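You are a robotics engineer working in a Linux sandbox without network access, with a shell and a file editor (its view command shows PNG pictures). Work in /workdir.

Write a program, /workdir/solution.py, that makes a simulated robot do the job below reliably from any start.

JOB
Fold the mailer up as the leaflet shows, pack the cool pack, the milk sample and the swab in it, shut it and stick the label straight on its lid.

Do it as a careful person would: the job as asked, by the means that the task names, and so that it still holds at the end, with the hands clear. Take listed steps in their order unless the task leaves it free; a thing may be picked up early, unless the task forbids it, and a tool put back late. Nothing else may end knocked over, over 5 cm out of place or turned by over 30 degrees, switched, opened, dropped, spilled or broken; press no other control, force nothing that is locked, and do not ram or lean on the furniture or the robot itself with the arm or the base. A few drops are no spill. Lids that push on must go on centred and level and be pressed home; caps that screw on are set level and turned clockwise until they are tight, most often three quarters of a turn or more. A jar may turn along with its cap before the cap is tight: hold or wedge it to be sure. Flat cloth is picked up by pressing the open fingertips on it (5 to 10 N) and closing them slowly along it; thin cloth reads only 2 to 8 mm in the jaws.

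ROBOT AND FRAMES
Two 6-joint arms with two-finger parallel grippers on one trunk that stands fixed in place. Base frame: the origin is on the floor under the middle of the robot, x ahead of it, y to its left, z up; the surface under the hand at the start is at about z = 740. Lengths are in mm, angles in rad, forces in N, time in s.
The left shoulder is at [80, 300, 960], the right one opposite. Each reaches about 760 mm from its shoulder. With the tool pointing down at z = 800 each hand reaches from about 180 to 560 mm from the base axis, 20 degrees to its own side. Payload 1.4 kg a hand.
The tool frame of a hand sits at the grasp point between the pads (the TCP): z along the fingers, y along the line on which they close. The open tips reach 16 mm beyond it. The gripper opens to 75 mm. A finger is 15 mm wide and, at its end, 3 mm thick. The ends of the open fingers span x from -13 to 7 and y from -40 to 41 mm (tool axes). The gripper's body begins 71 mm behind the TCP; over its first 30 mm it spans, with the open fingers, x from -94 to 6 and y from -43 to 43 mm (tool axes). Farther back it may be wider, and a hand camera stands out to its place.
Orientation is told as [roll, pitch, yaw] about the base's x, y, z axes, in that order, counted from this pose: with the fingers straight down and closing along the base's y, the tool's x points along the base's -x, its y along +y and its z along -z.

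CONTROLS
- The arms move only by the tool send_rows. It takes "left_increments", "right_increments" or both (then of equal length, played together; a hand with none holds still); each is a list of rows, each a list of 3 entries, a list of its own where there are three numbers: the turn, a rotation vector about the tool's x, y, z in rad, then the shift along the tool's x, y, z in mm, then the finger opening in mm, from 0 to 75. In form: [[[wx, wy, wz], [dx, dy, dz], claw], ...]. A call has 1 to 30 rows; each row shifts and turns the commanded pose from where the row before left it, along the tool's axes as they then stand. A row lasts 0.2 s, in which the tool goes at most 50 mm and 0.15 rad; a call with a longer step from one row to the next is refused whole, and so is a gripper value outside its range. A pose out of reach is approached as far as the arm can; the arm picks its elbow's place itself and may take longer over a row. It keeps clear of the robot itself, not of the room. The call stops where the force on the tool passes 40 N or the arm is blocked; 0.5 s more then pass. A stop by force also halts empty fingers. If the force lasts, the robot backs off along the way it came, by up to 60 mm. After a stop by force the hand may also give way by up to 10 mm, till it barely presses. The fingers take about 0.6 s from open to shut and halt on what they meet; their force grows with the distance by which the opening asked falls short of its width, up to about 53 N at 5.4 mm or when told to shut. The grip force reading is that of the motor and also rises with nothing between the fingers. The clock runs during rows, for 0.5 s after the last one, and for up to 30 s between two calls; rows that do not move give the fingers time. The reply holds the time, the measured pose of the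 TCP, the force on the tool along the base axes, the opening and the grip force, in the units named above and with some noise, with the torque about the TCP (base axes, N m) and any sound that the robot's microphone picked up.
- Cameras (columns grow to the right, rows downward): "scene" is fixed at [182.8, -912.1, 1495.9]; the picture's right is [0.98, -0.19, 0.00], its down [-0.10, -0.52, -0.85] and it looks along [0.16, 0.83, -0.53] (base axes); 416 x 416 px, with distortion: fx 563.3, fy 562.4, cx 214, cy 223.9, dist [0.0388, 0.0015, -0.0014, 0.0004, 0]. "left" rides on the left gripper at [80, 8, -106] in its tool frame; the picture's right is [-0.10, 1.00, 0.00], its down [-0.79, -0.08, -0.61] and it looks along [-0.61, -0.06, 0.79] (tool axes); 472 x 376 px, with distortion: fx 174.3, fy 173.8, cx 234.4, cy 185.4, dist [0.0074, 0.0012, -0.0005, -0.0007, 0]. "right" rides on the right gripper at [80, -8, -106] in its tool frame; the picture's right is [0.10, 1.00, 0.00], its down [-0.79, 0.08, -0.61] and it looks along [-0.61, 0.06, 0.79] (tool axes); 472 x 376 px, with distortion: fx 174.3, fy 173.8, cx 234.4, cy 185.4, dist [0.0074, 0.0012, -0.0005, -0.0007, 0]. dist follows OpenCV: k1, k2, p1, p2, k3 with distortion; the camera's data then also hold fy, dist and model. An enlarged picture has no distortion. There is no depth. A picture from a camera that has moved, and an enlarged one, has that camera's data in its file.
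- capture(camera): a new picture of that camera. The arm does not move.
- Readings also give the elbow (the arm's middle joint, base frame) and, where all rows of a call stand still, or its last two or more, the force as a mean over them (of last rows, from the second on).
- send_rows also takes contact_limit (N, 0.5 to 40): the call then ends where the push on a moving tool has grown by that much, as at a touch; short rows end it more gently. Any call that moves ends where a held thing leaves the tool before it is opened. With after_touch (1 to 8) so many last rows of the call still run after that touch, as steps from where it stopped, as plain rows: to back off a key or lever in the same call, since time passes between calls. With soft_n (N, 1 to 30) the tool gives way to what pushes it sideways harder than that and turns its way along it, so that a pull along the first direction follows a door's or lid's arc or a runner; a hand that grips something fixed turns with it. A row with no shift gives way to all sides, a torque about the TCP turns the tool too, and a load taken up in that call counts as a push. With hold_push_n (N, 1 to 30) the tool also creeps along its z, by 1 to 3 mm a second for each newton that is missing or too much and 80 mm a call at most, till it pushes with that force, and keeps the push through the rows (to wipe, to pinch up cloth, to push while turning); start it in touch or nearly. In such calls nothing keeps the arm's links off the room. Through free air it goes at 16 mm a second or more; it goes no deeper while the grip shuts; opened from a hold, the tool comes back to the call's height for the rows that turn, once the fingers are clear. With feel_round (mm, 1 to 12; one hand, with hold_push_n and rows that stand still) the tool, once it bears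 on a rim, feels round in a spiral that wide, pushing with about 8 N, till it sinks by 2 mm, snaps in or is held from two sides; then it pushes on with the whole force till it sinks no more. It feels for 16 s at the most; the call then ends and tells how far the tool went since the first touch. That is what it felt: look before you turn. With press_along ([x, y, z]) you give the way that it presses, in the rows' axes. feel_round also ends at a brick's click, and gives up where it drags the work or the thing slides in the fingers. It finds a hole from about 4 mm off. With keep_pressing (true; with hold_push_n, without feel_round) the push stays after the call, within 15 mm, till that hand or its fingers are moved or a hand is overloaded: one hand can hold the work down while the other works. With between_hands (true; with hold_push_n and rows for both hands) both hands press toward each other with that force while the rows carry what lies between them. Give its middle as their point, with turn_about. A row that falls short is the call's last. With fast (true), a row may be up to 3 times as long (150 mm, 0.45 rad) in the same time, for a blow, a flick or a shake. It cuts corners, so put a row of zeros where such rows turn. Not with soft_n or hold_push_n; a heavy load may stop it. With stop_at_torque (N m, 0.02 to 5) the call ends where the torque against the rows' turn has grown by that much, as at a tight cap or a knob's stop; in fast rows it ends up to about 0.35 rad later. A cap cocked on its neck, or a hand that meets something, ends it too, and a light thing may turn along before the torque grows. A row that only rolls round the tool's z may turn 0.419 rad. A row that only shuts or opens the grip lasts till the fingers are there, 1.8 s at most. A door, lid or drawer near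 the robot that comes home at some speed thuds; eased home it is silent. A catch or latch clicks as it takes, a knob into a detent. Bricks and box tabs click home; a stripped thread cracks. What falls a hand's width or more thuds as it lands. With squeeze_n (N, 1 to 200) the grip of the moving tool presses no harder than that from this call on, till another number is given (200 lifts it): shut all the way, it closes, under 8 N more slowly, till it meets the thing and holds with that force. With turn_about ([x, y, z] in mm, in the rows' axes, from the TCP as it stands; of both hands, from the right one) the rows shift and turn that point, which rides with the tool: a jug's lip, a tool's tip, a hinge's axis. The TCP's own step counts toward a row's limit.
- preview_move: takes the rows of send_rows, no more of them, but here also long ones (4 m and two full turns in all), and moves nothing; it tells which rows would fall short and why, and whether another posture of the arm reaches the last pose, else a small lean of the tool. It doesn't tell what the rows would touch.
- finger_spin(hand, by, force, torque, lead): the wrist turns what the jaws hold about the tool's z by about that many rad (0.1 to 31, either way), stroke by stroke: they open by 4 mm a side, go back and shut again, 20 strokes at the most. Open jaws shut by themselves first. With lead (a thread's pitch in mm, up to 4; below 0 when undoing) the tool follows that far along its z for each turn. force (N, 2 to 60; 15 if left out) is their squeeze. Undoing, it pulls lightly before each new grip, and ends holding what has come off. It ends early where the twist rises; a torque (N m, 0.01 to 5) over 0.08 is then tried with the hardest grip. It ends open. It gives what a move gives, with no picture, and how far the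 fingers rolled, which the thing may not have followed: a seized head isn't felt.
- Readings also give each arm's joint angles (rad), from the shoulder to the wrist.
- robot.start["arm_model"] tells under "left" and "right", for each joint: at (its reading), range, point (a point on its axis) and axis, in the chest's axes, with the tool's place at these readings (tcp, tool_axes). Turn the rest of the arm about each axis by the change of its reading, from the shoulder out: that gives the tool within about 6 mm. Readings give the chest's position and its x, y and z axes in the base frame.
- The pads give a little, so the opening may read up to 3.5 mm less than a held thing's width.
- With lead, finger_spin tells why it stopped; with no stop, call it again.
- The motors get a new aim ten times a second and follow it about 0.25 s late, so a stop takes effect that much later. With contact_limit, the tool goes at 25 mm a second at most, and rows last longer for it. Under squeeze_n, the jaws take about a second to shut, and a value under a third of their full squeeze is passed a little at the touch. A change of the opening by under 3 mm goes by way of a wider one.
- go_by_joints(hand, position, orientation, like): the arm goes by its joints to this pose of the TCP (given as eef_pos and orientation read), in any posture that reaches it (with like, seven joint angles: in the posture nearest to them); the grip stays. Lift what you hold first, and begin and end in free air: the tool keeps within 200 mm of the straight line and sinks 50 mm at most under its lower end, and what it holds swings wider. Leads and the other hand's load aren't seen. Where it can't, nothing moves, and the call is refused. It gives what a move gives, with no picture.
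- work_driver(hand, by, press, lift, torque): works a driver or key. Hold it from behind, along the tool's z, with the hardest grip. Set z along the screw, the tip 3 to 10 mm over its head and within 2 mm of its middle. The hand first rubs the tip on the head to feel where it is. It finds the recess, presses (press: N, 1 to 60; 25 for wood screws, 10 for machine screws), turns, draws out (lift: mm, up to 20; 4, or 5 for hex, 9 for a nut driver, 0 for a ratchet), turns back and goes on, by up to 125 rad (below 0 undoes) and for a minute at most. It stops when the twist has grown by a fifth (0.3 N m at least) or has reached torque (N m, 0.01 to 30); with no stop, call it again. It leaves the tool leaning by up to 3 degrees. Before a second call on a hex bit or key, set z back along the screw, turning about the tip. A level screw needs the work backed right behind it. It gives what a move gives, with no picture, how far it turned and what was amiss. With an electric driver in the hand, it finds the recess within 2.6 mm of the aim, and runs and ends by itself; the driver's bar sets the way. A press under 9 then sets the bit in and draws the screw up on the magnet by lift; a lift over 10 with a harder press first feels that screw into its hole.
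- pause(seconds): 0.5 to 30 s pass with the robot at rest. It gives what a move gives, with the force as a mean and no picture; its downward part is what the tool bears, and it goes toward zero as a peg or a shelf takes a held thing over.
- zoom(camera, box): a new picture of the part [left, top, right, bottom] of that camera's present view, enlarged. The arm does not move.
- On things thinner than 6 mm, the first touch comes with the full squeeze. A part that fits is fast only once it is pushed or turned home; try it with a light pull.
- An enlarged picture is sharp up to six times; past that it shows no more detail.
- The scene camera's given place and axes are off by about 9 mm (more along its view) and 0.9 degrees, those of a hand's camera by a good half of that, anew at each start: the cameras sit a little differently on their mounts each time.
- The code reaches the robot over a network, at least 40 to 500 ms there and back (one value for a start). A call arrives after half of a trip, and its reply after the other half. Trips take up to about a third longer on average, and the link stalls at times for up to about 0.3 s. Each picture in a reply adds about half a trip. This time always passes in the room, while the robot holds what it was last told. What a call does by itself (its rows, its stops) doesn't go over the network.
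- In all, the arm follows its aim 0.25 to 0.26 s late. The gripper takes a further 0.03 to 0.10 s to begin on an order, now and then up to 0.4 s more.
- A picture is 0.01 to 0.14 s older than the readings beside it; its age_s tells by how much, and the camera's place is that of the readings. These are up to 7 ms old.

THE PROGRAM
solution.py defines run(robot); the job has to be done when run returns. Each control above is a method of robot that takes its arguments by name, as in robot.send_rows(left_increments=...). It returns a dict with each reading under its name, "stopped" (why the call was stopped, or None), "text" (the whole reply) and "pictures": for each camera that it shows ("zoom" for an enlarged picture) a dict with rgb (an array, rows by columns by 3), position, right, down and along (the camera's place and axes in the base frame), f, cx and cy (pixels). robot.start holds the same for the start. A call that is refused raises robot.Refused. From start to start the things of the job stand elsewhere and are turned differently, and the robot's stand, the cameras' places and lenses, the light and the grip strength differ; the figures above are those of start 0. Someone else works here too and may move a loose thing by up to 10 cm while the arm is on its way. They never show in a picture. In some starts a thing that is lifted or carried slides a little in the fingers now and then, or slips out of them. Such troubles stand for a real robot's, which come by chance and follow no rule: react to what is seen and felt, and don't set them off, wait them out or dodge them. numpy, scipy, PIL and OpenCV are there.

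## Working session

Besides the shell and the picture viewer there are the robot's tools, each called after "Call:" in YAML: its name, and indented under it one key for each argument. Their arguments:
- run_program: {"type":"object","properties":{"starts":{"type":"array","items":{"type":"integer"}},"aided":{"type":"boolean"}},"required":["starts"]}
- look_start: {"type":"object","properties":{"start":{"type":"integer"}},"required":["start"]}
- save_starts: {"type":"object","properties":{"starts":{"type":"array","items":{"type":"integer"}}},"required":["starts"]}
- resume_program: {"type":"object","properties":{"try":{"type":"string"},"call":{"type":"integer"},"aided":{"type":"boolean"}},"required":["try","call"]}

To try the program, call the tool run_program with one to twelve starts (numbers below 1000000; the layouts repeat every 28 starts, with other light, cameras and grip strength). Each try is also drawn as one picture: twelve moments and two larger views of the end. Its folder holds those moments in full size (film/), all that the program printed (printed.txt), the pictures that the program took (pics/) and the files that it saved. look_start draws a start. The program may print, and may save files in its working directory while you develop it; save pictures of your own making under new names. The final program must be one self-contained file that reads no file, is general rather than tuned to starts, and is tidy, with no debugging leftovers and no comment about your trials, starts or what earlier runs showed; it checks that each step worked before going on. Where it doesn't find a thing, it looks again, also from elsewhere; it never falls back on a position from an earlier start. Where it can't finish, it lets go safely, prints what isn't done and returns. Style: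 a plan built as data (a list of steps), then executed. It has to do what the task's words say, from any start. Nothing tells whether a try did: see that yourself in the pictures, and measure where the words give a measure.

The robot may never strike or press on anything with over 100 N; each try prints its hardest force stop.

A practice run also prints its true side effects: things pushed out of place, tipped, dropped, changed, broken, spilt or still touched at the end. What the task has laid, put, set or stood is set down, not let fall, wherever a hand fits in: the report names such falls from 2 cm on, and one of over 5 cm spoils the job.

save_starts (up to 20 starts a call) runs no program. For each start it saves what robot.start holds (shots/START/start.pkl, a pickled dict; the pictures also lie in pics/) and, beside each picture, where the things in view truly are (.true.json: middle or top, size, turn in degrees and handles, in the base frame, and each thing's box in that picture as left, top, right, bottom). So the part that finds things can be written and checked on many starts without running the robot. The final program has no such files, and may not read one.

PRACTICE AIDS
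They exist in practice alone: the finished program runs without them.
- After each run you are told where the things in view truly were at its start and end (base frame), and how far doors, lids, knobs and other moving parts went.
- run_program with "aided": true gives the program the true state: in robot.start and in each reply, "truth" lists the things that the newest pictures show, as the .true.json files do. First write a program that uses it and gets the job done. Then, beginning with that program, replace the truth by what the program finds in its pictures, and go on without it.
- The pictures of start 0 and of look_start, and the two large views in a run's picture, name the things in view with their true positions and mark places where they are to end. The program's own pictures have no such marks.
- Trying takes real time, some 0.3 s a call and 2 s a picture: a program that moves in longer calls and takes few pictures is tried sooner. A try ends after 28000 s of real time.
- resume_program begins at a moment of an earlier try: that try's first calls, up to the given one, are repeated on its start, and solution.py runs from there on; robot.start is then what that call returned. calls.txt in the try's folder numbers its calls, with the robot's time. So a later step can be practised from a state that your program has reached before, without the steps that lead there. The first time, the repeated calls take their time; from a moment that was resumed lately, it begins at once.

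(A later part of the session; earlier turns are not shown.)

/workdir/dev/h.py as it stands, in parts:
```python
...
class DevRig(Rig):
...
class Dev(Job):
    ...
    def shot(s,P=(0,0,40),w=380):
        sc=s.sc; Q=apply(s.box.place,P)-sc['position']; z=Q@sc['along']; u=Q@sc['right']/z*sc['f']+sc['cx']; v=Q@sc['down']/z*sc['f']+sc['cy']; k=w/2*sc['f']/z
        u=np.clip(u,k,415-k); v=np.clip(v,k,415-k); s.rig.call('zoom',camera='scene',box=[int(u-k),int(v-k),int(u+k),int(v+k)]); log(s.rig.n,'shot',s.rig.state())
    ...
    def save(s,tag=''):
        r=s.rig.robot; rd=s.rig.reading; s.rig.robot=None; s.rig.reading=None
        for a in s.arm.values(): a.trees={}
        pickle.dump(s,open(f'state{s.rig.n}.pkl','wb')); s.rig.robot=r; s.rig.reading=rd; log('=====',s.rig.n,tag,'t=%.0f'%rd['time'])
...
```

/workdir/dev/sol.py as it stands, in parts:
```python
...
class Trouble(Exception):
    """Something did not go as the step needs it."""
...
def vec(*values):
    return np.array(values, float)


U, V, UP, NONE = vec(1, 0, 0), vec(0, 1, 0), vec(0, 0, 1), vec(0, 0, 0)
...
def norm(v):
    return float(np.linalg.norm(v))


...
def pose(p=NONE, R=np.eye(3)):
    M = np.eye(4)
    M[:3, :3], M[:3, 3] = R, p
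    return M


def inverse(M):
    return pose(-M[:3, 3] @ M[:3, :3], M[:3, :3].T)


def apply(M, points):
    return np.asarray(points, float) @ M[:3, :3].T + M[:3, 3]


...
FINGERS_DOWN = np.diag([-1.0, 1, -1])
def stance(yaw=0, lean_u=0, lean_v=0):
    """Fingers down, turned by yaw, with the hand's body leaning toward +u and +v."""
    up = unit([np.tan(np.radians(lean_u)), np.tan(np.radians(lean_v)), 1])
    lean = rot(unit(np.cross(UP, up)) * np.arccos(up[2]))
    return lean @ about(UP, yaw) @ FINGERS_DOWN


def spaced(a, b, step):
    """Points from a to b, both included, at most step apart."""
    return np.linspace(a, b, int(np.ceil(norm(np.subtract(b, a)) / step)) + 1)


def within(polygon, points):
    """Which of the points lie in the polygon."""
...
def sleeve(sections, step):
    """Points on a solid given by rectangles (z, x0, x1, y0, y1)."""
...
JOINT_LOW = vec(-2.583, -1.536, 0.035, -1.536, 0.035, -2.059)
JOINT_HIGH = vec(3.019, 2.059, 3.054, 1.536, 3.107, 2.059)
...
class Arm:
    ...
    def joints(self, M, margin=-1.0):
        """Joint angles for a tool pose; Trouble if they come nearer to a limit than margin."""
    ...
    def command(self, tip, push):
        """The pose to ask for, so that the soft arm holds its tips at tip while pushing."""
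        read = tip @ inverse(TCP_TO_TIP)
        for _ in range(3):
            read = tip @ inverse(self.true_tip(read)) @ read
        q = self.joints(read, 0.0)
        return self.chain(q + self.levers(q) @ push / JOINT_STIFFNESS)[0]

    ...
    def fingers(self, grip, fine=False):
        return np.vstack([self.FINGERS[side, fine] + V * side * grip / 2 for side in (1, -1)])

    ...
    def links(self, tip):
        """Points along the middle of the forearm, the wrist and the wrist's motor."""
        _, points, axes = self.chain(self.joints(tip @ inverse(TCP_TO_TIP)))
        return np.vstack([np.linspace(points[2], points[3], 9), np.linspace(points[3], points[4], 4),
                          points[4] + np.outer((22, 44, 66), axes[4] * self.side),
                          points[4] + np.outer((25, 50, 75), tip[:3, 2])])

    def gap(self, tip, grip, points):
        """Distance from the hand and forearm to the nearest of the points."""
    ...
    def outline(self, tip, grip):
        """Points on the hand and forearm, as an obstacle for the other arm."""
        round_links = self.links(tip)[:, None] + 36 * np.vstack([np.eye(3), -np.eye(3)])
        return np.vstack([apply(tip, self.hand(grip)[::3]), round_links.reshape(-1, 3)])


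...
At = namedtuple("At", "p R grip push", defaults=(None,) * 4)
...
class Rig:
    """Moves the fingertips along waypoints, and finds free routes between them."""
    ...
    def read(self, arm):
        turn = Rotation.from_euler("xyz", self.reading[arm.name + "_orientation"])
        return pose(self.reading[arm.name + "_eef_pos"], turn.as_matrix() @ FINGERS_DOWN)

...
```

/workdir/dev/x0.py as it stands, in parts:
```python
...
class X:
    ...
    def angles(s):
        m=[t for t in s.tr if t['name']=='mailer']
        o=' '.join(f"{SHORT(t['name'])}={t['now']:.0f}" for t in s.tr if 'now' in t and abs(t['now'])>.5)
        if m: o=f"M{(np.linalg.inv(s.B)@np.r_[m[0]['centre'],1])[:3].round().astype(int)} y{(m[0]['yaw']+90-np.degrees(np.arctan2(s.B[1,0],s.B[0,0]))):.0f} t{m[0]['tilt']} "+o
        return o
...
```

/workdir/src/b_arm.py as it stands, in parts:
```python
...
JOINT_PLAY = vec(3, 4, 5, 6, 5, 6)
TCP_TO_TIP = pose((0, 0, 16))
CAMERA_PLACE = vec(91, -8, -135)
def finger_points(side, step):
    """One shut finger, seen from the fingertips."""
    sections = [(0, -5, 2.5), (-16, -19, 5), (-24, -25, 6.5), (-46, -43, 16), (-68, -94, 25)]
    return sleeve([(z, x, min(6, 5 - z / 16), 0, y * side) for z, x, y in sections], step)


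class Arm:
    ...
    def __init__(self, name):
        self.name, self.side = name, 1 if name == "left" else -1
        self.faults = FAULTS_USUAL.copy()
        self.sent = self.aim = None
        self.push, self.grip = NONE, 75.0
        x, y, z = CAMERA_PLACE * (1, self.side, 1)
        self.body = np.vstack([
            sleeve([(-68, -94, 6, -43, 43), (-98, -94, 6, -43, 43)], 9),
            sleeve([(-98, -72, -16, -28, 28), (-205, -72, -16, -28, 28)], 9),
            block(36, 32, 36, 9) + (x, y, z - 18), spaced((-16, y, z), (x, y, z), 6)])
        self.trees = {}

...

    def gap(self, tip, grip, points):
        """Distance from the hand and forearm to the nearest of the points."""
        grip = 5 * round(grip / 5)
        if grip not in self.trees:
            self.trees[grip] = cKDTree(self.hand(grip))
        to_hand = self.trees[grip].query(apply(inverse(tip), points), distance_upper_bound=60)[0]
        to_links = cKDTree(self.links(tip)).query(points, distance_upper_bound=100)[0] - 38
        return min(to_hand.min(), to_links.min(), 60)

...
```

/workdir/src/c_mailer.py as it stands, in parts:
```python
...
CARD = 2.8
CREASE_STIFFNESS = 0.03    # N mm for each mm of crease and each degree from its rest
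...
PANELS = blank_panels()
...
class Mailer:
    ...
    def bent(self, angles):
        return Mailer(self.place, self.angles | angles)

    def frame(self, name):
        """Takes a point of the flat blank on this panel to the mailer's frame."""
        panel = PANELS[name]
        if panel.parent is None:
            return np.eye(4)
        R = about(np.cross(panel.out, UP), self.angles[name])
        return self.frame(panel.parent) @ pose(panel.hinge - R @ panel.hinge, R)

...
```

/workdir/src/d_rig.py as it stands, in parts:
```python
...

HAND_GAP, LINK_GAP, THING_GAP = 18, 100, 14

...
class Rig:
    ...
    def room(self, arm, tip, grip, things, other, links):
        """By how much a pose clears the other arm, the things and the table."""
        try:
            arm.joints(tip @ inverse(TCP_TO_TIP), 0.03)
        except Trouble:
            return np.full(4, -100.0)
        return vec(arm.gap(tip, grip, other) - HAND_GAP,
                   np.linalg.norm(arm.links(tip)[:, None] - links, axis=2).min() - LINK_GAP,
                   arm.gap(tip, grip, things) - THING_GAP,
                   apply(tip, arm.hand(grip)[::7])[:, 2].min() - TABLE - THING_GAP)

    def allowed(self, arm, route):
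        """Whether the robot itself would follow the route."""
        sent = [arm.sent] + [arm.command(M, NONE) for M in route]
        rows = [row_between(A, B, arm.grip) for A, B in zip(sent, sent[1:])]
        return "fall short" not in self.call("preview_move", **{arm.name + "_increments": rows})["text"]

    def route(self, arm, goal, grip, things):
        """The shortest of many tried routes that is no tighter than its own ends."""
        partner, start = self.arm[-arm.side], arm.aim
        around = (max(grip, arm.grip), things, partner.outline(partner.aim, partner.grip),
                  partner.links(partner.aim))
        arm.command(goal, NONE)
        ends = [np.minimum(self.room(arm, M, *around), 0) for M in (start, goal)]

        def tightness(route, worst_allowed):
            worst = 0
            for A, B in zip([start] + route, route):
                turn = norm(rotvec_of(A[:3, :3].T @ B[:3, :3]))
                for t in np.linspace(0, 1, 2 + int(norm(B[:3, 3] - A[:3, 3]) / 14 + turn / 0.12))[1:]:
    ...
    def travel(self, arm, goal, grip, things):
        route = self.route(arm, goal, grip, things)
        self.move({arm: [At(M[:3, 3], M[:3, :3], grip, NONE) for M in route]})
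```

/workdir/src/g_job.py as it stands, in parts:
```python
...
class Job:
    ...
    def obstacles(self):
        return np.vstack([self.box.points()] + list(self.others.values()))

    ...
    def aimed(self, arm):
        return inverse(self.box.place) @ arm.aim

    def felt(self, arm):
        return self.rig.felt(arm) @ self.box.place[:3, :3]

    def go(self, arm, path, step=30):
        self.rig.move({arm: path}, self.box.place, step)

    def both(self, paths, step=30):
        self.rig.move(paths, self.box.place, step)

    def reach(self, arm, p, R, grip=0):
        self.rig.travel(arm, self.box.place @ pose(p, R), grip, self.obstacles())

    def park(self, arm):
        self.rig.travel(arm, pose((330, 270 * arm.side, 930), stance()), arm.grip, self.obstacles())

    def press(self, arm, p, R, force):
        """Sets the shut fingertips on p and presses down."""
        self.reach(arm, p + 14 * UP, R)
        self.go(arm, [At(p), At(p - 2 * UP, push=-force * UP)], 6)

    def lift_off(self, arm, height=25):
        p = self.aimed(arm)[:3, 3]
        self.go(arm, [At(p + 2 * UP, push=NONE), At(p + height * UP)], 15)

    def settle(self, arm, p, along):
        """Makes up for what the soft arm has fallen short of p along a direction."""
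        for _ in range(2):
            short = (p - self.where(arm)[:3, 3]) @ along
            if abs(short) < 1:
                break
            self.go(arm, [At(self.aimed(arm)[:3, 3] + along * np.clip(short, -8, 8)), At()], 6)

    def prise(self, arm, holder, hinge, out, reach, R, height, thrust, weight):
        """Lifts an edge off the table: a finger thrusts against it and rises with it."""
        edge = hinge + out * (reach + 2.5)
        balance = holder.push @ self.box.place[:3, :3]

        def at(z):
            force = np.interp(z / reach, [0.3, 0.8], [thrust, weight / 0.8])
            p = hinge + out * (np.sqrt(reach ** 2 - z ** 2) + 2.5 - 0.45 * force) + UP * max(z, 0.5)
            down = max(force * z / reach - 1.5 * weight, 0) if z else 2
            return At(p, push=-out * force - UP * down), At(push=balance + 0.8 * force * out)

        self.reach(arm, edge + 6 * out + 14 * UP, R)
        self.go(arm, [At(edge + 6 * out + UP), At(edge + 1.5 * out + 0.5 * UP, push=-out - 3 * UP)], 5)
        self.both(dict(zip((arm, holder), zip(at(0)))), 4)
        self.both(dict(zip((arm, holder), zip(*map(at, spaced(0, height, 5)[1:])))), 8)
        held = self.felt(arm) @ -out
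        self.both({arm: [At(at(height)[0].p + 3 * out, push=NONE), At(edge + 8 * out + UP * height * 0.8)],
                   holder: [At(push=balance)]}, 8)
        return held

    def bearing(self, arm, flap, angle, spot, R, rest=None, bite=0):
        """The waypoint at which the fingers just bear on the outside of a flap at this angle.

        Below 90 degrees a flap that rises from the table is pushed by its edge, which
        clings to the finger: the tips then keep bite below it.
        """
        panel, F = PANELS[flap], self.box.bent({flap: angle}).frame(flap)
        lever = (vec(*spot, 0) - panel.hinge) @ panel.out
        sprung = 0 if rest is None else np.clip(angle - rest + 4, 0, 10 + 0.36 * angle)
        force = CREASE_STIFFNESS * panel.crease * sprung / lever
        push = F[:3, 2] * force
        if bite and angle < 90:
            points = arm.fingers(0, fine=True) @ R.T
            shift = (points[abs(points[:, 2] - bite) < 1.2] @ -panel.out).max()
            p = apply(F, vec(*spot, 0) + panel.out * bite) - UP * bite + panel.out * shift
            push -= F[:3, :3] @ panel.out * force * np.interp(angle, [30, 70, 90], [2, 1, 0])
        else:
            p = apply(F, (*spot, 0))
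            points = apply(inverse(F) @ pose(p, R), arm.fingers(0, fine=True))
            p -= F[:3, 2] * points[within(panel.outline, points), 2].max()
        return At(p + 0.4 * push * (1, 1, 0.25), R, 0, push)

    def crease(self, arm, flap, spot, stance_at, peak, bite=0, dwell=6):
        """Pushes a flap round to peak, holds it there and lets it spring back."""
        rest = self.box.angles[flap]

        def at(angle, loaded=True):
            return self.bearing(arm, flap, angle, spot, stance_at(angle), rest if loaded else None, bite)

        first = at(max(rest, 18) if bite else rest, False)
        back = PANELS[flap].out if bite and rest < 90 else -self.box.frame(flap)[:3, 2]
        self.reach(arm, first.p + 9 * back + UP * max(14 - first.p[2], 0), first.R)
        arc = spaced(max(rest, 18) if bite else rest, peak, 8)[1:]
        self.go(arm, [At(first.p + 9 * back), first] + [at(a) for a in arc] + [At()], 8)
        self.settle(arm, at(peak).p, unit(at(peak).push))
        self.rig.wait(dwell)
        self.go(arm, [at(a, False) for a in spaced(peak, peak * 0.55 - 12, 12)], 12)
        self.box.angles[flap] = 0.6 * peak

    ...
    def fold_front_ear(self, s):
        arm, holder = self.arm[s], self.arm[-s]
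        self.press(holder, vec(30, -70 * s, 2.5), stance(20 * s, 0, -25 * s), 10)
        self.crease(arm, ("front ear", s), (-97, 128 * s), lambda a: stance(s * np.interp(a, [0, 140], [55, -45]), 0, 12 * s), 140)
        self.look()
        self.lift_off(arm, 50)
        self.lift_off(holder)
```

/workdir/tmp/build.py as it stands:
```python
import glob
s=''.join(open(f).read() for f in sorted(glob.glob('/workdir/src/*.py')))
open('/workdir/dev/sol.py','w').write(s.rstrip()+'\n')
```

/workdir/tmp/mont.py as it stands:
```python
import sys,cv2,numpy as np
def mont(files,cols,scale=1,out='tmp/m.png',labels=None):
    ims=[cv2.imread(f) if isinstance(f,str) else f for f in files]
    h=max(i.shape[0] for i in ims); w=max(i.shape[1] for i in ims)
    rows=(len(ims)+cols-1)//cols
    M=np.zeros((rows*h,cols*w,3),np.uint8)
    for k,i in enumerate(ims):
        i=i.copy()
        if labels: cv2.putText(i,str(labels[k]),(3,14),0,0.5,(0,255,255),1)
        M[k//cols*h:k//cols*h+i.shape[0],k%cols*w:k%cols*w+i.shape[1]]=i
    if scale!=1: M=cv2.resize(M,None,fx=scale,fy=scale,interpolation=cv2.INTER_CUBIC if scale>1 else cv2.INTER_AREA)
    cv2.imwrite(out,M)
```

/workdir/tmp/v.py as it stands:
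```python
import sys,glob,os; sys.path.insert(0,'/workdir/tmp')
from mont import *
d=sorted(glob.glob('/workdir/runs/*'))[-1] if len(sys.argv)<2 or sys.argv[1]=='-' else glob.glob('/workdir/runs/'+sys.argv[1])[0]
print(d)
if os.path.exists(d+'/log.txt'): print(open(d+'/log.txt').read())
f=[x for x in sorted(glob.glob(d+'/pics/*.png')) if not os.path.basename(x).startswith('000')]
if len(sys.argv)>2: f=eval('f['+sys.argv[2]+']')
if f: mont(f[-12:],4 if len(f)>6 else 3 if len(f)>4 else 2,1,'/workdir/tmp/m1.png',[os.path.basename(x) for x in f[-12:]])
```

```bash
cd /workdir; python - <<'E'
s=open('src/g_job.py').read()
a=s.index("    def bearing(self"); b=s.index("    def crease(self")
s=s[:a]+'''    def touching(self, arm, box, flap, spot, R, bite=0, grip=0):
        """Where the fingertips just bear on the outside of a flap; if open, the inner one does.

        A flap that still slopes outward is pushed by its edge, which clings to the
        finger: the tips then keep bite below it.
        """
        panel, F = PANELS[flap], box.frame(flap)
        aside = panel.out * (grip / 2 + 1.25 if grip else 0)
        points = arm.fingers(grip, fine=True) @ R.T + aside
        if bite and F[:3, :3] @ panel.out @ panel.out > 0:
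            shift = (points[abs(points[:, 2] - bite) < 1.2] @ -panel.out).max()
            return apply(F, vec(*spot, 0) + panel.out * bite) - UP * bite + panel.out * shift + aside
        p = apply(F, (*spot, 0))
        points = apply(inverse(F), p + points[points @ panel.out < grip / 2] if grip else p + points)
        return p - F[:3, 2] * points[within(panel.outline, points), 2].max() + aside

    def bearing(self, arm, flap, angle, spot, R, rest=None, bite=0):
        """The waypoint that holds a flap at this angle against its crease."""
        panel, box = PANELS[flap], self.box.bent({flap: angle})
        F = box.frame(flap)[:3, :3]
        sprung = 0 if rest is None else np.clip(angle - rest + 4, 0, 10 + 0.36 * angle)
        force = CREASE_STIFFNESS * panel.crease * sprung / ((vec(*spot, 0) - panel.hinge) @ panel.out)
        push = force * F @ (UP - panel.out * (np.interp(angle, [30, 70, 90], [2, 1, 0]) if bite else 0))
        return At(self.touching(arm, box, flap, spot, R, bite) + push * (0.4, 0.4, 0.1), R, 0, push)

'''+s[b:]
s=s.replace("if abs(short) < 1:","if short < 1:").replace("np.clip(short, -8, 8)","min(short, 8)")
s=s.replace("12 * s), 140)","12 * s), 150)")
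s=s.rstrip()+'''

    def fold_back_ear(self, s):
        arm, holder, ear = self.arm[s], self.arm[-s], ("back ear", s)
        self.press(holder, vec(80, -45 * s, 2.5), stance(0, -10, -25 * s), 22)
        for _ in range(2):
            self.prise(arm, holder, vec(85, 87.6 * s, 0), V * s, 56, stance(0, 0, 3 * s), 44, 10, 1.0)
            self.look()
            if self.box.angles[ear] > 10:
                break
        self.crease(arm, ear, (85, 130.5 * s), lambda a: stance(0, -5, s * np.clip(a / 4, 3, 25)), 150, 13)
        self.look()
        self.lift_off(arm, 45)
        self.lift_off(holder)

    def prise_side(self, s):
        arm, holder = self.arm[s], self.arm[-s]
        self.press(holder, vec(0, -20 * s, 2.5), stance(0, 0, -10 * s), 22)
        self.prise(arm, holder, vec(0, 149.5 * s, 0), V * s, 70, stance(0, 0, 3 * s), 58, 9, 1.3)
        self.look()
        self.lift_off(arm, 25)
        self.lift_off(holder)

    def raise_back(self):
        arm, holder, ear = self.right, self.left, ("back ear", -1)
        self.press(holder, vec(-15, 55, 2.5), stance(-20, 0, 20), 12)

        def at(angle):
            box = self.box.bent({ear: 90, "back": angle})
            R = stance(0, np.interp(angle, [0, 90], [-5, -40]))
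            pivot = apply(box.frame(ear), (96, -131, CARD / 2))
            return At(pivot + R[:, 2] * 6, R, None, box.frame("back")[:3, 2] * min(angle / 20, 3))

        first = at(0)
        self.reach(arm, first.p + 30 * UP, first.R, 34)
        self.go(arm, [first], 10)
        self.go(arm, [At(grip=1.2)] + [At()] * 3)
        self.go(arm, [at(a) for a in spaced(0, 90, 6)[1:]], 8)
        self.go(arm, [At(push=-7 * UP - 2 * U), At()])
        self.box.angles.update({ear: 90, "back": 90})
        self.lift_off(holder)

    def roll_side(self, s):
        arm, strip = self.arm[s], [("outer", s), ("top", s), ("inner", s)]
        rest = [self.box.angles[name] for name in strip]
        edge = apply(self.box.frame(strip[2]), (0, 219.5 * s, 0))
        bite = min(edge[2] - 3, 19)
        # outer wall, wall top, inner wall, gap left outside the outer wall, the hand's lean
        keys = [(*rest, 0, -10), (35, 15, 15, 0, -20), (65, 18, 18, 0, -30), (88, 24, 24, 0, -32),
                (88, 45, 45, 22, -32), (88, 62, 62, 10, -32), (90, 78, 78, 2, -32)]

        def at(outer, top, inner, gap, lean):
            box, R = self.box.bent(dict(zip(strip, (outer, top, inner)))), stance(0, lean, 3 * s * (outer < 80))
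            spot = (-8, (219.5 - bite) * s)
            room = 91 + gap - s * apply(box.frame(strip[2]), (*spot, 0))[1]
            grip = np.clip(room * min(1, (top - 24) / 14), 0, 72) if top > 24 and outer > 80 else 0
            return At(self.touching(arm, box, strip[2], spot, R, bite, grip), R, grip)

        path = [at(*key) for a, b in zip(keys, keys[1:]) for key in np.linspace(a, b, 5)[:-1]] + [at(*keys[-1])]
        self.reach(arm, path[0].p + 10 * s * V + 14 * UP, path[0].R)
        self.go(arm, [At(path[0].p + 10 * s * V)] + path, 8)
        self.go(arm, [At(vec(-8, 86.9 * s, 20), grip=11), At(grip=6), At(), At()], 5)


'''
open('src/g_job.py','w').write(s)
s=open('src/c_mailer.py').read()
s=s.replace("0.03 ","0.026")
open('src/c_mailer.py','w').write(s)
E
python tmp/build.py
cat > solution.py <<'E'
import sys; sys.path.insert(0,'/workdir/dev')
from h import *
@guarded
def run(robot):
    j=begin(robot,('027',81)); j.rig.chop=0
    try:
        for s in(1,-1): j.fold_back_ear(s); j.park(j.arm[s]); j.save()
        for s in(1,-1): j.prise_side(s); j.park(j.arm[s]); j.save()
        j.rig.chop=5
        j.raise_back(); j.save(); j.shot((0,0,60),400); j.rig.chop=4
        j.roll_side(1); j.save()
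    finally: j.shot((0,0,60),400)
E
cat > dev/dry.py <<'E'
"""dry run of solution.py on an ideal robot: reach and clearances"""
import sys,os,runpy; os.chdir('/workdir/tmp'); sys.path.insert(0,'/workdir/dev')
from h import *
import h
class Fake:
    class Refused(Exception): pass
    start={'time':0}
    def rd(s):
        r={'time':0,'stopped':None,'text':'','pictures':{}}
        for a in s.j.arm.values():
            M=a.command(a.aim,NONE); r[a.name+'_eef_pos']=M[:3,3]; r[a.name+'_orientation']=Rotation.from_matrix(M[:3,:3]@FINGERS_DOWN).as_euler('xyz'); r[a.name+'_gripper_width']=a.grip
        return r
    def __getattr__(s,n): return lambda **k:s.rd()
F=Fake(); b0=h.begin
def begin(robot,state=None):
    j=b0(robot,state); F.j=j; j.rig.reading=F.rd(); j.rig.chop=0; return j
h.begin=begin
def play(s,states,options,p0=Rig.play):
    j=s.job; tag=[f.function for f in inspect.stack()[1:8] if f.function not in('go','both','move')][0]; out=[]
    for a,row in states.items():
        b=j.arm[-a.side]; m=[]
        for i,(sent,tip,g,_) in enumerate(row):
            bt,bg=(states[b][i][1:3] if b in states else (b.aim,b.grip)); q=a.joints(sent)
            P=j.box.points(); loc=apply(inverse(tip),P); far=P[np.linalg.norm(loc,axis=1)>45]
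            m.append((a.gap(tip,g,b.outline(bt,bg)),np.linalg.norm(a.links(tip)[:,None]-b.links(bt),axis=2).min(),a.gap(tip,g,far),np.degrees(min((q-JOINT_LOW).min(),(JOINT_HIGH-q).min())),apply(tip,a.body)[:,2].min()-740))
        m=np.min(m,0)
        if m[0]<15 or m[1]<95 or (m[2]<8) or m[3]<3 or m[4]<15: print(tag,a.name,'hand,link,box,joint,table',m.round(),'at',(inverse(j.box.place)@row[-1][1])[:3,3].round())
    p0(s,states,options)
DevRig.play=play; DevRig.chop=property(lambda s:0,lambda s,v:None); Dev.save=lambda s,*a:print('--'); Dev.shot=Dev.snap=lambda *a:None
def look(s,*a):
    for k in s.box.angles:
        if s.box.angles[k]<1 and getattr(s,'last',None) and k in s.last: s.box.angles[k]=s.last[k]
Dev.look=look; pr=Job.prise
def prise(s,arm,holder,hinge,*a):
    sg=int(np.sign(hinge[1])); s.last={'front':19} if hinge[0]<0 else {('back ear',sg):19} if hinge[0]>50 else {('outer',sg):3,('top',sg):11,('inner',sg):11}
    return pr(s,arm,holder,hinge,*a)
Dev.prise=prise
runpy.run_path('/workdir/solution.py')['run'](F); print(open('log.txt').read().splitlines()[-2:])
E
time python dev/dry.py
```

```text
--
travel left hand,link,box,joint,table [ 60. 183.   1.  23.  58.] at [80. 45. 16.]
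press left hand,link,box,joint,table [ 60. 183.   1.  65.  42.] at [80. 45.  0.]
prise left hand,link,box,joint,table [ 60. 231.   2.  66.  42.] at [80. 45.  0.]
prise left hand,link,box,joint,table [ 60. 214.   2.  66.  42.] at [80. 45.  0.]
prise left hand,link,box,joint,table [ 60. 217.   2.  65.  42.] at [80. 45.  0.]
lift_off left hand,link,box,joint,table [ 60. 241.   1.  65.  43.] at [80. 45. 26.]
--
travel left hand,link,box,joint,table [ 28. 120.   7.  50.  67.] at [  0. 228.  14.]
--
travel left hand,link,box,joint,table [-25.  29.  23.   6.  76.] at [ 0. 20. 16.]
press left hand,link,box,joint,table [-22.  31.  14.  50.  60.] at [ 0. 20.  0.]
travel right hand,link,box,joint,table [-6. 55. 31. 38. 80.] at [   0. -228.   14.]
--
press left hand,link,box,joint,table [ 60. 367.   3.  63.  50.] at [-15.  55.   0.]
lift_off left hand,link,box,joint,table [ 60. 160. -31.  61.  50.] at [-15.  55.  26.]
--
travel left hand,link,box,joint,table [ 22. 120. -31.  39.  75.] at [ -8. 229.  26.]
roll_side left hand,link,box,joint,table [12. 86.  2. 47. 68.] at [-8. 78. 27.]
roll_side left hand,link,box,joint,table [18. 92.  2. 45. 61.] at [-8. 87. 20.]
--
[" !! ['']", '164 roll_side l[-8 87 20]e[-0 0 0]F[-0 0 0]g6.0 | ']
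real	0m22.985s
user	0m22.927s
sys	0m0.100s
```

```bash
cd /workdir; python - <<'E'
s=open('src/b_arm.py').read()
s=s.replace('''    def gap(self, tip''','''    def link_gap(self, tip, others):
        """Distance between this arm's links and the other arm's."""
        between = np.linalg.norm(self.links(tip)[:, None] - others, axis=2)
        return (between - LINK_RADII - LINK_RADII[:, None]).min()

    def gap(self, tip''').replace("TCP_TO_TIP = pose","LINK_RADII = np.r_[[34] * 9, 52, [38] * 3, [36] * 3, [39] * 3]\nTCP_TO_TIP = pose")
open('src/b_arm.py','w').write(s)
s=open('src/d_rig.py').read()
s=s.replace("18, 100, 14","18, 22, 14").replace("np.linalg.norm(arm.links(tip)[:, None] - links, axis=2).min() - LINK_GAP","arm.link_gap(tip, links) - LINK_GAP")
s=s.replace('''        partner, start = self.arm[-arm.side], arm.aim
        around = (max(grip, arm.grip), things, partner.outline(partner.aim, partner.grip),
                  partner.links(partner.aim)[-4:])''','XX').replace('''        partner, start = self.arm[-arm.side], arm.aim
        around = (max(grip, arm.grip), things, partner.outline(partner.aim, partner.grip),
                  partner.links(partner.aim))''','''        start, around = arm.aim, (max(grip, arm.grip), things, *self.beside(arm))''')
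s=s.replace('''    def allowed(self''','''    def beside(self, arm):
        partner = self.arm[-arm.side]
        return partner.outline(partner.aim, partner.grip), partner.links(partner.aim)

    def crowded(self, arm, tip, grip):
        """Whether the other arm is near this pose."""
        other, links = self.beside(arm)
        return min(arm.gap(tip, grip, other), arm.link_gap(tip, links)) < 55

    def allowed(self''')
open('src/d_rig.py','w').write(s)
s=open('src/g_job.py').read()
s=s.replace('''        self.rig.travel(arm, self.box.place @ pose(p, R), grip, self.obstacles())
''','''        goal, partner = self.box.place @ pose(p, R), self.arm[-arm.side]
        if not partner.push.any() and self.rig.crowded(arm, goal, grip):
            self.park(partner)
        self.rig.travel(arm, goal, grip, self.obstacles())
''')
s=s.replace("vec(80, -45 * s, 2.5), stance(0, -10, -25 * s), 22)","vec(80, -25 * s, 2.5), stance(0, -10, -15 * s), 22)")
s=s.replace("vec(-15, 55, 2.5), stance(-20, 0, 20), 12)","vec(-8, 42, 2.5), stance(0, -27, 12), 12)")
open('src/g_job.py','w').write(s)
s=open('dev/dry.py').read()
s=s.replace("np.linalg.norm(a.links(tip)[:,None]-b.links(bt),axis=2).min()","a.link_gap(tip,b.links(bt))").replace("m[1]<95","m[1]<15")
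open('dev/dry.py','w').write(s)
E
python tmp/build.py; python dev/dry.py
```

```text
--
press left hand,link,box,joint,table [ 60. 275.   3.  56.  53.] at [80. 25.  0.]
prise left hand,link,box,joint,table [ 60. 105.   3.  58.  53.] at [80. 25.  0.]
prise left hand,link,box,joint,table [60. 87.  3. 57. 53.] at [80. 25.  0.]
prise left hand,link,box,joint,table [60. 91.  3. 56. 53.] at [80. 25.  0.]
lift_off left hand,link,box,joint,table [ 60. 110.   3.  56.  54.] at [80. 25. 26.]
--
--
--
travel left hand,link,box,joint,table [ 60. 238.   6.  49.  65.] at [-8. 42. 16.]
press left hand,link,box,joint,table [ 60. 250.   1.  48.  49.] at [-8. 42.  0.]
lift_off left hand,link,box,joint,table [19. 20.  1. 48. 50.] at [-8. 42. 26.]
--
roll_side left hand,link,box,joint,table [12. 14.  2. 47. 68.] at [-8. 78. 27.]
roll_side left hand,link,box,joint,table [18. 20.  2. 45. 61.] at [-8. 87. 20.]
--
[" !! ['']", '170 roll_side l[-8 87 20]e[-0 0 0]F[0 -0 -0]g6.0 | ']
```

```bash
cd /workdir; python - <<'E'
s=open('src/b_arm.py').read()
s=s.replace("(-68, -94, 25)]","(-68, -94, 25),\n                (-76, -94, 25)]").replace("sleeve([(-68, -94, 6, -43, 43)","sleeve([(-76, -94, 6, -43, 43)")
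open('src/b_arm.py','w').write(s)
s=open('src/g_job.py').read()
s=s.replace("vec(80, -25 * s, 2.5), stance(0, -10, -15 * s), 22)","vec(80, -15 * s, 2.5), stance(0, -10, -12 * s), 22)")
s=s.replace("vec(-8, 42, 2.5), stance(0, -27, 12), 12)","vec(-10, 42, 2.5), stance(0, -20, 9), 12)")
open('src/g_job.py','w').write(s)
E
python tmp/build.py; python dev/dry.py
```

```text
--
--
--
--
press left hand,link,box,joint,table [ 60. 241.   1.  56.  55.] at [-10.  42.   0.]
lift_off left hand,link,box,joint,table [22. 18.  2. 56. 56.] at [-10.  42.  26.]
--
travel left hand,link,box,joint,table [24. 20.  3. 49. 89.] at [ -8. 229.  26.]
roll_side left hand,link,box,joint,table [12. 14.  2. 47. 68.] at [-8. 78. 27.]
roll_side left hand,link,box,joint,table [18. 20.  2. 45. 61.] at [-8. 87. 20.]
--
[" !! ['']", '166 roll_side l[-8 87 20]e[-0 0 0]F[0 -0 -0]g6.0 | ']
```

Call:
resume_program:
  try: "027_start22"
  call: 81
  aided: true

```text
start 22: the program ran to its end; ended at 321 s after 97 calls; force stops 0; side effects: ms box right back ear is still touched; picture: runs/028_start22/film.png
truly, at the start (base frame, mm): mailer middle [349.0, -43.0, 741.0], turned -87.0 degrees; cool pack middle [464.0, 271.0, 750.0], turned -148.0 degrees; mailer inside top [353.0, -42.0, 743.0], turned -87.0 degrees; milk sample middle [408.0, 379.0, 757.0], turned -151.0 degrees; swab middle [607.0, 174.0, 748.0], turned -168.0 degrees; label middle [401.0, -408.0, 815.0], turned -126.0 degrees; mailer left inner wall middle [339.0, 146.0, 741.0], turned to 0.0 degrees (shut 90.0, open 0.0); mailer front wall middle [260.0, -47.0, 741.0], turned to -0.0 degrees (shut 90.0, open 0.0); mailer left wall top middle [341.0, 113.0, 741.0], turned to 0.0 degrees (shut 90.0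, open 0.0); mailer right front ear middle [267.0, -161.0, 741.0], turned to -0.0 degrees (shut 90.0, open 0.0); mailer left outer wall middle [343.0, 79.0, 741.0], turned to -0.0 degrees (shut 90.0, open 0.0); mailer left front ear middle [255.0, 66.0, 741.0], turned to -0.0 degrees (shut 90.0, open 0.0); mailer left back ear middle [431.0, 76.0, 741.0], turned to 0.0 degrees (shut 90.0, open 0.0); mailer right outer wall middle [355.0, -164.0, 741.0], turned to -0.0 degrees (shut 90.0, open 0.0); mailer right wall top middle [357.0, -198.0, 741.0], turned to 0.0 degrees (shut 90.0, open 0.0); mailer back wall middle [439.0, -38.0, 741.0], turned to -0.0 degrees (shut 90.0, open 0.0)
truly, at the end (base frame, mm): mailer middle [352.0, -2.0, 742.0], turned -93.0 degrees; cool pack middle [464.0, 271.0, 750.0], turned -148.0 degrees; mailer inside top [356.0, -2.0, 743.0], turned -93.0 degrees; label middle [401.0, -408.0, 815.0], turned -126.0 degrees; mailer right back ear middle [411.0, -92.0, 780.0], turned to 91.7 degrees (shut 90.0, open 0.0); mailer left front ear middle [315.0, 94.0, 777.0], turned to 76.5 degrees (shut 90.0, open 0.0); mailer left back ear middle [420.0, 83.0, 781.0], turned to 88.7 degrees (shut 90.0, open 0.0); mailer left outer wall middle [359.0, 119.0, 742.0], turned to 0.4 degrees (shut 90.0, open 0.0); mailer front wall middle [285.0, 1.0, 771.0], turned to 73.9 degrees (shut 90.0, open 0.0); mailer right outer wall middle [346.0, -123.0, 742.0], turned to 0.6 degrees (shut 90.0, open 0.0); mailer right front ear middle [305.0, -94.0, 777.0], turned to 75.6 degrees (shut 90.0, open 0.0); mailer right lid wing middle [495.0, -112.0, 821.0], turned to 0.1 degrees (shut 90.0, open 0.0); mailer back wall middle [434.0, -6.0, 762.0], turned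 to 41.9 degrees (shut 90.0, open 0.0); mailer right wall top middle [344.0, -157.0, 742.0], turned to -0.6 degrees (shut 90.0, open 0.0); mailer left wall top middle [360.0, 153.0, 742.0], turned to -0.4 degrees (shut 90.0, open 0.0); mailer lid middle [499.0, -10.0, 821.0], turned to 0.0 degrees (shut 90.0, open 0.0)
truly, parts that move: mailer left inner wall turns from 90 (shut) to 0 (open) degrees: 0 at the start, -0.2 to 0.4 on the way, -0.2 at the end; mailer front wall turns from 90 (shut) to 0 (open) degrees: -0 at the start, -0 to 139.8 on the way, 73.9 at the end; mailer left wall top turns from 90 (shut) to 0 (open) degrees: 0 at the start, -0.4 to 0.1 on the way, -0.4 at the end; mailer right front ear turns from 90 (shut) to 0 (open) degrees: -0 at the start, -10.2 to 141.4 on the way, 75.6 at the end; mailer left outer wall turns from 90 (shut) to 0 (open) degrees: -0 at the start, -0 to 1.1 on the way, 0.4 at the end; mailer left front ear turns from 90 (shut) to 0 (open) degrees: -0 at the start, -10.2 to 139.8 on the way, 76.5 at the end; mailer left back ear turns from 90 (shut) to 0 (open) degrees: 0 at the start, 0 to 150.2 on the way, 88.7 at the end; mailer right outer wall turns from 90 (shut) to 0 (open) degrees: -0 at the start, -0 to 0.8 on the way, 0.6 at the end
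```

```bash
cd /workdir; python tmp/v.py -
```

```text
/workdir/runs/028_start22
86 press r[76 -17 -2]e[-4 -2 -2]F[0 -0 -20] | 
89 prise l[86 149 -0]e[1 1 -1]F[-0 -1 -3] | 
90 prise l[87 138 1]e[2 -3 0]F[0 -9 -2] r[77 -13 1]e[-3 2 0]F[0 7 -22] | 
91 prise l[87 119 43]e[2 -5 -1]F[0 0 1] r[76 -17 -2]e[-4 -2 -2]F[0 1 -20] | lbe=5
92 prise l[85 154 34]e[-0 -0 -1]F[0 0 1] r[76 -17 -2]e[-4 -2 -2]F[1 -0 -20] | 
95 prise l[87 147 0]e[2 -1 -0]F[-1 -1 -4] | 
96 prise l[87 140 0]e[2 -2 -0]F[-0 -9 -2] r[76 -12 -0]e[-4 3 -1]F[1 7 -21] | 
97 prise l[87 123 42]e[2 -1 -2]F[-0 -1 2] r[76 -16 -2]e[-4 -2 -2]F[0 1 -20] | lbe=52
98 prise l[85 155 33]e[0 1 -2]F[0 -0 2] r[76 -17 -2]e[-4 -2 -3]F[1 -0 -19] | lbe=22
101 crease l[86 52 25]e[1 1 1]F[-0 -2 -4] | lbe=148
102 settle l[86 51 24]e[1 1 0]F[-0 -1 -4] | lbe=150
103 wait 
104 crease l[86 109 40]e[1 1 -0]F[0 0 -0] | lbe=89
===== 108 t=196
113 press l[77 19 -2]e[-3 4 -3]F[0 0 -20] | 
116 prise r[85 -150 0]e[-0 -2 -0]F[0 2 -3] | 
117 prise r[86 -139 1]e[1 3 0]F[0 9 -2] l[78 14 -0]e[-2 -1 -1]F[0 -7 -21] | 
118 prise r[86 -119 43]e[1 5 -1]F[0 -0 1] l[76 18 -2]e[-4 3 -3]F[0 -1 -21] | rbe=7
119 prise r[84 -152 35]e[-1 2 0]F[0 -0 1] l[77 19 -2]e[-3 4 -3]F[0 0 -21] | 
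122 prise r[84 -148 0]e[-1 -1 -0]F[0 1 -2] | 
123 prise r[85 -139 1]e[-0 2 0]F[-0 9 -3] l[77 13 -0]e[-2 -1 -1]F[1 -7 -21] | 
124 prise r[85 -122 43]e[-0 2 -1]F[0 1 2] l[76 18 -2]e[-3 4 -3]F[0 -1 -21] | rbe=53
125 prise r[85 -154 34]e[-0 0 -1]F[1 0 2] l[76 19 -2]e[-4 4 -3]F[0 0 -21] | rbe=23
128 crease r[85 -50 24]e[-0 1 -1]F[-0 0 -1] | rbe=152
129 wait 
130 crease r[83 -107 40]e[-2 2 -1]F[0 -1 2] | rbe=90
===== 134 t=249
139 press r[-2 -20 -1]e[-2 -0 -1]F[1 -0 -20] | 
142 prise l[2 225 -0]e[2 1 -1]F[-0 -1 -2] | 
143 prise l[2 216 1]e[2 -2 0]F[-0 -8 -3] r[-2 -17 0]e[-2 3 -0]F[1 6 -20] | 
144 prise l[0 187 58]e[0 -4 0]F[-0 -0 -1] r[-2 -19 -0]e[-2 1 -1]F[1 1 -20] | 
145 prise l[-0 232 47]e[-0 2 1]F[-0 -0 -3] r[-3 -20 -1]e[-3 -0 -1]F[1 -1 -19] | 
===== 149 t=276
154 press l[-0 27 -2]e[-0 7 -2]F[-0 -1 -22] | 
157 prise r[2 -221 -0]e[2 3 -1]F[1 0 -1] | 
158 prise r[2 -217 -0]e[2 1 -1]F[0 8 -0] l[0 23 -1]e[0 3 -1]F[0 -7 -22] | 
159 prise r[0 -184 58]e[0 7 -0]F[1 -1 2] l[-0 25 -1]e[-0 5 -2]F[-0 -2 -21] | ro=1
160 prise r[-1 -228 47]e[-1 2 0]F[0 -0 -0] l[-1 26 -2]e[-1 6 -3]F[-0 -0 -22] | 
===== 164 t=302
167 press l[-12 45 1]e[-2 3 1]F[1 -1 -18] | 
170 raise_back r[96 -86 40]e[-0 1 1]F[0 -0 -1]g33.6 | 
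171 raise_back r[96 -87 39]e[-0 1 0]F[1 0 2]g2.1 | 
172 raise_back r[79 -89 50]e[8 -2 -2]F[-4 1 7]g2.1 | t1 M[-3 -2]y-2 lo=1 back=14
173 raise_back r[55 -95 53]e[12 -8 3]F[-8 3 6]g2.3 | M[-9 -5]y-5 back=27
174 raise_back r[39 -96 50]e[20 -8 16]F[-3 5 -10]g2.3 | M[-10 -5]y-6 rbe=91 back=42
175 raise_back r[38 -97 49]e[18 -9 15]F[-2 4 -16]g2.3 | M[-10 -5]y-6 
176 lift_off l[-11 44 25]e[-1 2 -1]F[0 0 0] | M[-13 -7]y-3 rbe=92
===== 176 t=321
177 shot M[-13 -7]y-3 
178 shot M[-14 -7]y-3 
ValueError: zero-size array to reduction operation maximum which has no identity
_amax:43 < touching:591 < at:699 < roll_side:701 < run:11 < run:81
```

```bash
cd /workdir; python - <<'E'
s=open('src/g_job.py').read()
a=s.index("    def prise(self"); b=s.index("    def touching(self")
s=s[:a]+'''    def prise(self, arm, holder, hinge, out, reach, R, heights, thrust):
        """Lifts an edge off the table: a finger thrusts against it and rises with it.

        Each lift leaves the edge a little higher, for a deeper bite at the next.
        """
        edge, weight = hinge + out * (reach + 2.5), holder.push @ self.box.place[:3, :3]

        def at(z, share=1.0):
            force = share * np.interp(z / reach, [0.3, 0.75], [thrust, thrust / 2.2])
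            p = hinge + out * (np.sqrt(reach ** 2 - z ** 2) + 2.5 - 0.45 * force) + UP * z
            down = max(force * (z / reach - 0.2), 0) if z else 4.5
            return At(p, push=-out * force - UP * down), At(push=weight + 0.8 * force * out)

        def play(pairs, step):
            self.both(dict(zip((arm, holder), zip(*pairs))), step)

        self.reach(arm, edge + 6 * out + 14 * UP, R)
        heights, slips = list(heights), 0
        while heights:
            self.go(arm, [At(edge + 6 * out + UP), At(edge + 5 * out, push=-6 * UP),
                          At(edge, push=-2 * out - 4.5 * UP)], 5)
            play([at(0)], 4)
            play([at(z) for z in spaced(0, heights[0], 3.5)[1:]], 8)
            if self.felt(arm) @ out < 0.45 * at(heights[0])[0].push @ out:
                top = heights.pop(0)
                play([at(z, z / top) for z in spaced(top, top / 2, 5)[1:]], 8)
            else:
                top, slips = heights[0], slips + 1
            play([(At(at(top / 2, 0)[0].p + 3 * out, push=NONE), At(push=weight)),
                  (At(edge + 7 * out + UP * top / 2), At())], 8)
            if slips > 5:
                raise Trouble("an edge would not come off the table")

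'''+s[b:]
s=s.replace('''        for _ in range(2):
            held = self.prise(self.right, self.left, vec(-59, 35, 0), -U, 61, stance(90, -2), 46, 14, 2.5)
            self.look()
            if self.box.angles["front"] > 10:
                break
''','''        self.prise(self.right, self.left, vec(-59, 35, 0), -U, 61, stance(90, -2), (17, 44), 14)
        self.look()
''')
s=s.replace('''        for _ in range(2):
            self.prise(arm, holder, vec(85, 87.6 * s, 0), V * s, 56, stance(0, 0, 3 * s), 44, 10, 1.0)
            self.look()
            if self.box.angles[ear] > 10:
                break
''','''        self.prise(arm, holder, vec(85, 87.6 * s, 0), V * s, 56, stance(0, 0, 3 * s), (16, 40), 10)
        self.look()
''')
s=s.replace("stance(0, 0, 3 * s), 58, 9, 1.3)","stance(0, 0, 3 * s), (12, 28, 52), 10)")
a=s.index("    def raise_back(self"); b=s.index("    def roll_side(self")
s=s[:a]+'''    def swing_back(self, s, start, end):
        """Turns the back wall up by one of its ears, gripped firmly."""
        arm, ear = self.arm[s], ("back ear", s)

        def at(angle):
            F = self.box.bent({ear: 90, "back": angle}).frame(ear)
            return At(apply(F, (95, 124 * s, CARD / 2)), stance(0, start - angle + 3 * s))

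        first = at(start)
        self.reach(arm, first.p + 32 * UP, first.R, 36)
        self.go(arm, [first], 10)
        self.go(arm, [At(grip=0)] + [At()] * 3)
        if start:
            self.release(self.arm[-s])
        self.go(arm, [at(a) for a in spaced(start, end, 4)[1:]] + [At(push=-2 * UP)], 8)
        self.box.angles.update({ear: 90, "back": end})

    def release(self, arm, grip=24):
        """Opens the fingers and draws them back along themselves."""
        M = self.aimed(arm)
        self.go(arm, [At(grip=grip, push=NONE), At(), At(), At(M[:3, 3] - 40 * M[:3, 2] + 10 * UP)], 12)

    def raise_back(self):
        self.swing_back(-1, 0, 45)
        self.swing_back(1, 45, 90)
        self.go(self.left, [At(push=-6 * UP), At()])

'''+s[b:]
open('src/g_job.py','w').write(s)
s=open('dev/dry.py').read()
s=s.replace("Dev.prise=prise","Dev.prise=prise; Dev.felt=lambda s,a:a.push@s.box.place[:3,:3]")
open('dev/dry.py','w').write(s)
E
python tmp/build.py
cat > solution.py <<'E'
import sys; sys.path.insert(0,'/workdir/dev')
from h import *
@guarded
def run(robot):
    j=begin(robot,('028',134)); j.rig.chop=0
    try:
        for s in(1,-1): j.prise_side(s); j.park(j.arm[s]); j.save()
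        j.rig.chop=7
        j.raise_back(); j.look(); j.save(); j.shot((0,0,60),400); j.rig.chop=4
        j.roll_side(-1); j.save()
    finally: j.shot((0,0,60),400)
E
python dev/dry.py
```

```text
--
--
--
roll_side right hand,link,box,joint,table [12. 14.  2. 49. 68.] at [ -8. -78.  27.]
roll_side right hand,link,box,joint,table [19. 20.  2. 48. 61.] at [ -8. -87.  20.]
--
[" !! ['']", '205 roll_side r[-8 -87 20]e[0 0 0]F[0 0 0]g6.0 | ']
```

Call:
resume_program:
  try: "028_start22"
  call: 134
  aided: true

```text
start 22: the program ran to its end; ended at 388 s after 80 calls; force stops 0; side effects: ms box left back ear is still touched; picture: runs/029_start22/film.png
truly, at the start (base frame, mm): mailer middle [349.0, -43.0, 741.0], turned -87.0 degrees; cool pack middle [464.0, 271.0, 750.0], turned -148.0 degrees; mailer inside top [353.0, -42.0, 743.0], turned -87.0 degrees; milk sample middle [408.0, 379.0, 757.0], turned -151.0 degrees; swab middle [607.0, 174.0, 748.0], turned -168.0 degrees; label middle [401.0, -408.0, 815.0], turned -126.0 degrees; mailer left inner wall middle [339.0, 146.0, 741.0], turned to 0.0 degrees (shut 90.0, open 0.0); mailer front wall middle [260.0, -47.0, 741.0], turned to -0.0 degrees (shut 90.0, open 0.0); mailer left wall top middle [341.0, 113.0, 741.0], turned to 0.0 degrees (shut 90.0, open 0.0); mailer right front ear middle [267.0, -161.0, 741.0], turned to -0.0 degrees (shut 90.0, open 0.0); mailer left outer wall middle [343.0, 79.0, 741.0], turned to -0.0 degrees (shut 90.0, open 0.0); mailer left front ear middle [255.0, 66.0, 741.0], turned to -0.0 degrees (shut 90.0, open 0.0); mailer left back ear middle [431.0, 76.0, 741.0], turned to 0.0 degrees (shut 90.0, open 0.0); mailer right outer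 wall middle [355.0, -164.0, 741.0], turned to -0.0 degrees (shut 90.0, open 0.0); mailer right wall top middle [357.0, -198.0, 741.0], turned to 0.0 degrees (shut 90.0, open 0.0); mailer back wall middle [439.0, -38.0, 741.0], turned to -0.0 degrees (shut 90.0, open 0.0)
truly, at the end (base frame, mm): mailer middle [361.0, 9.0, 741.0], turned -93.0 degrees; cool pack middle [464.0, 271.0, 750.0], turned -148.0 degrees; mailer inside top [365.0, 8.0, 743.0], turned -93.0 degrees; milk sample middle [408.0, 379.0, 757.0], turned -151.0 degrees; swab middle [607.0, 174.0, 748.0], turned -168.0 degrees; label middle [401.0, -408.0, 815.0], turned -126.0 degrees; mailer left back ear middle [399.0, 92.0, 771.0], turned to 93.2 degrees (shut 90.0, open 0.0); mailer right front ear middle [315.0, -89.0, 773.0], turned to 60.4 degrees (shut 90.0, open 0.0); mailer right back ear middle [389.0, -82.0, 771.0], turned to 87.3 degrees (shut 90.0, open 0.0); mailer right outer wall middle [354.0, -113.0, 742.0], turned to 0.0 degrees (shut 90.0, open 0.0); mailer left front ear middle [329.0, 104.0, 774.0], turned to 76.4 degrees (shut 90.0, open 0.0); mailer left outer wall middle [369.0, 130.0, 742.0], turned to 0.0 degrees (shut 90.0, open 0.0); mailer right wall top middle [352.0, -146.0, 742.0], turned to 12.1 degrees (shut 90.0, open 0.0); mailer left lid wing middle [426.0, 107.0, 861.0], turned to 0.1 degrees (shut 90.0, open 0.0); mailer left wall top middle [371.0, 164.0, 742.0], turned to 8.5 degrees (shut 90.0, open 0.0); mailer right inner wall middle [350.0, -178.0, 751.0], turned to 4.0 degrees (shut 90.0, open 0.0)
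truly, parts that move: mailer left inner wall turns from 90 (shut) to 0 (open) degrees: 0 at the start, 0 to 14.9 on the way, 0.7 at the end; mailer front wall turns from 90 (shut) to 0 (open) degrees: -0 at the start, -0 to 73.9 on the way, 73.9 at the end; mailer left wall top turns from 90 (shut) to 0 (open) degrees: 0 at the start, 0 to 24.9 on the way, 8.5 at the end; mailer right front ear turns from 90 (shut) to 0 (open) degrees: -0 at the start, -0 to 77.8 on the way, 60.4 at the end; mailer left outer wall turns from 90 (shut) to 0 (open) degrees: -0 at the start, -0 to 6.6 on the way, 0 at the end; mailer left front ear turns from 90 (shut) to 0 (open) degrees: -0 at the start, -0 to 76.6 on the way, 76.4 at the end; mailer left back ear turns from 90 (shut) to 0 (open) degrees: 0 at the start, 0 to 150.2 on the way, 93.2 at the end; mailer right outer wall turns from 90 (shut) to 0 (open) degrees: -0 at the start, -0 to 2.9 on the way, 0 at the end
```

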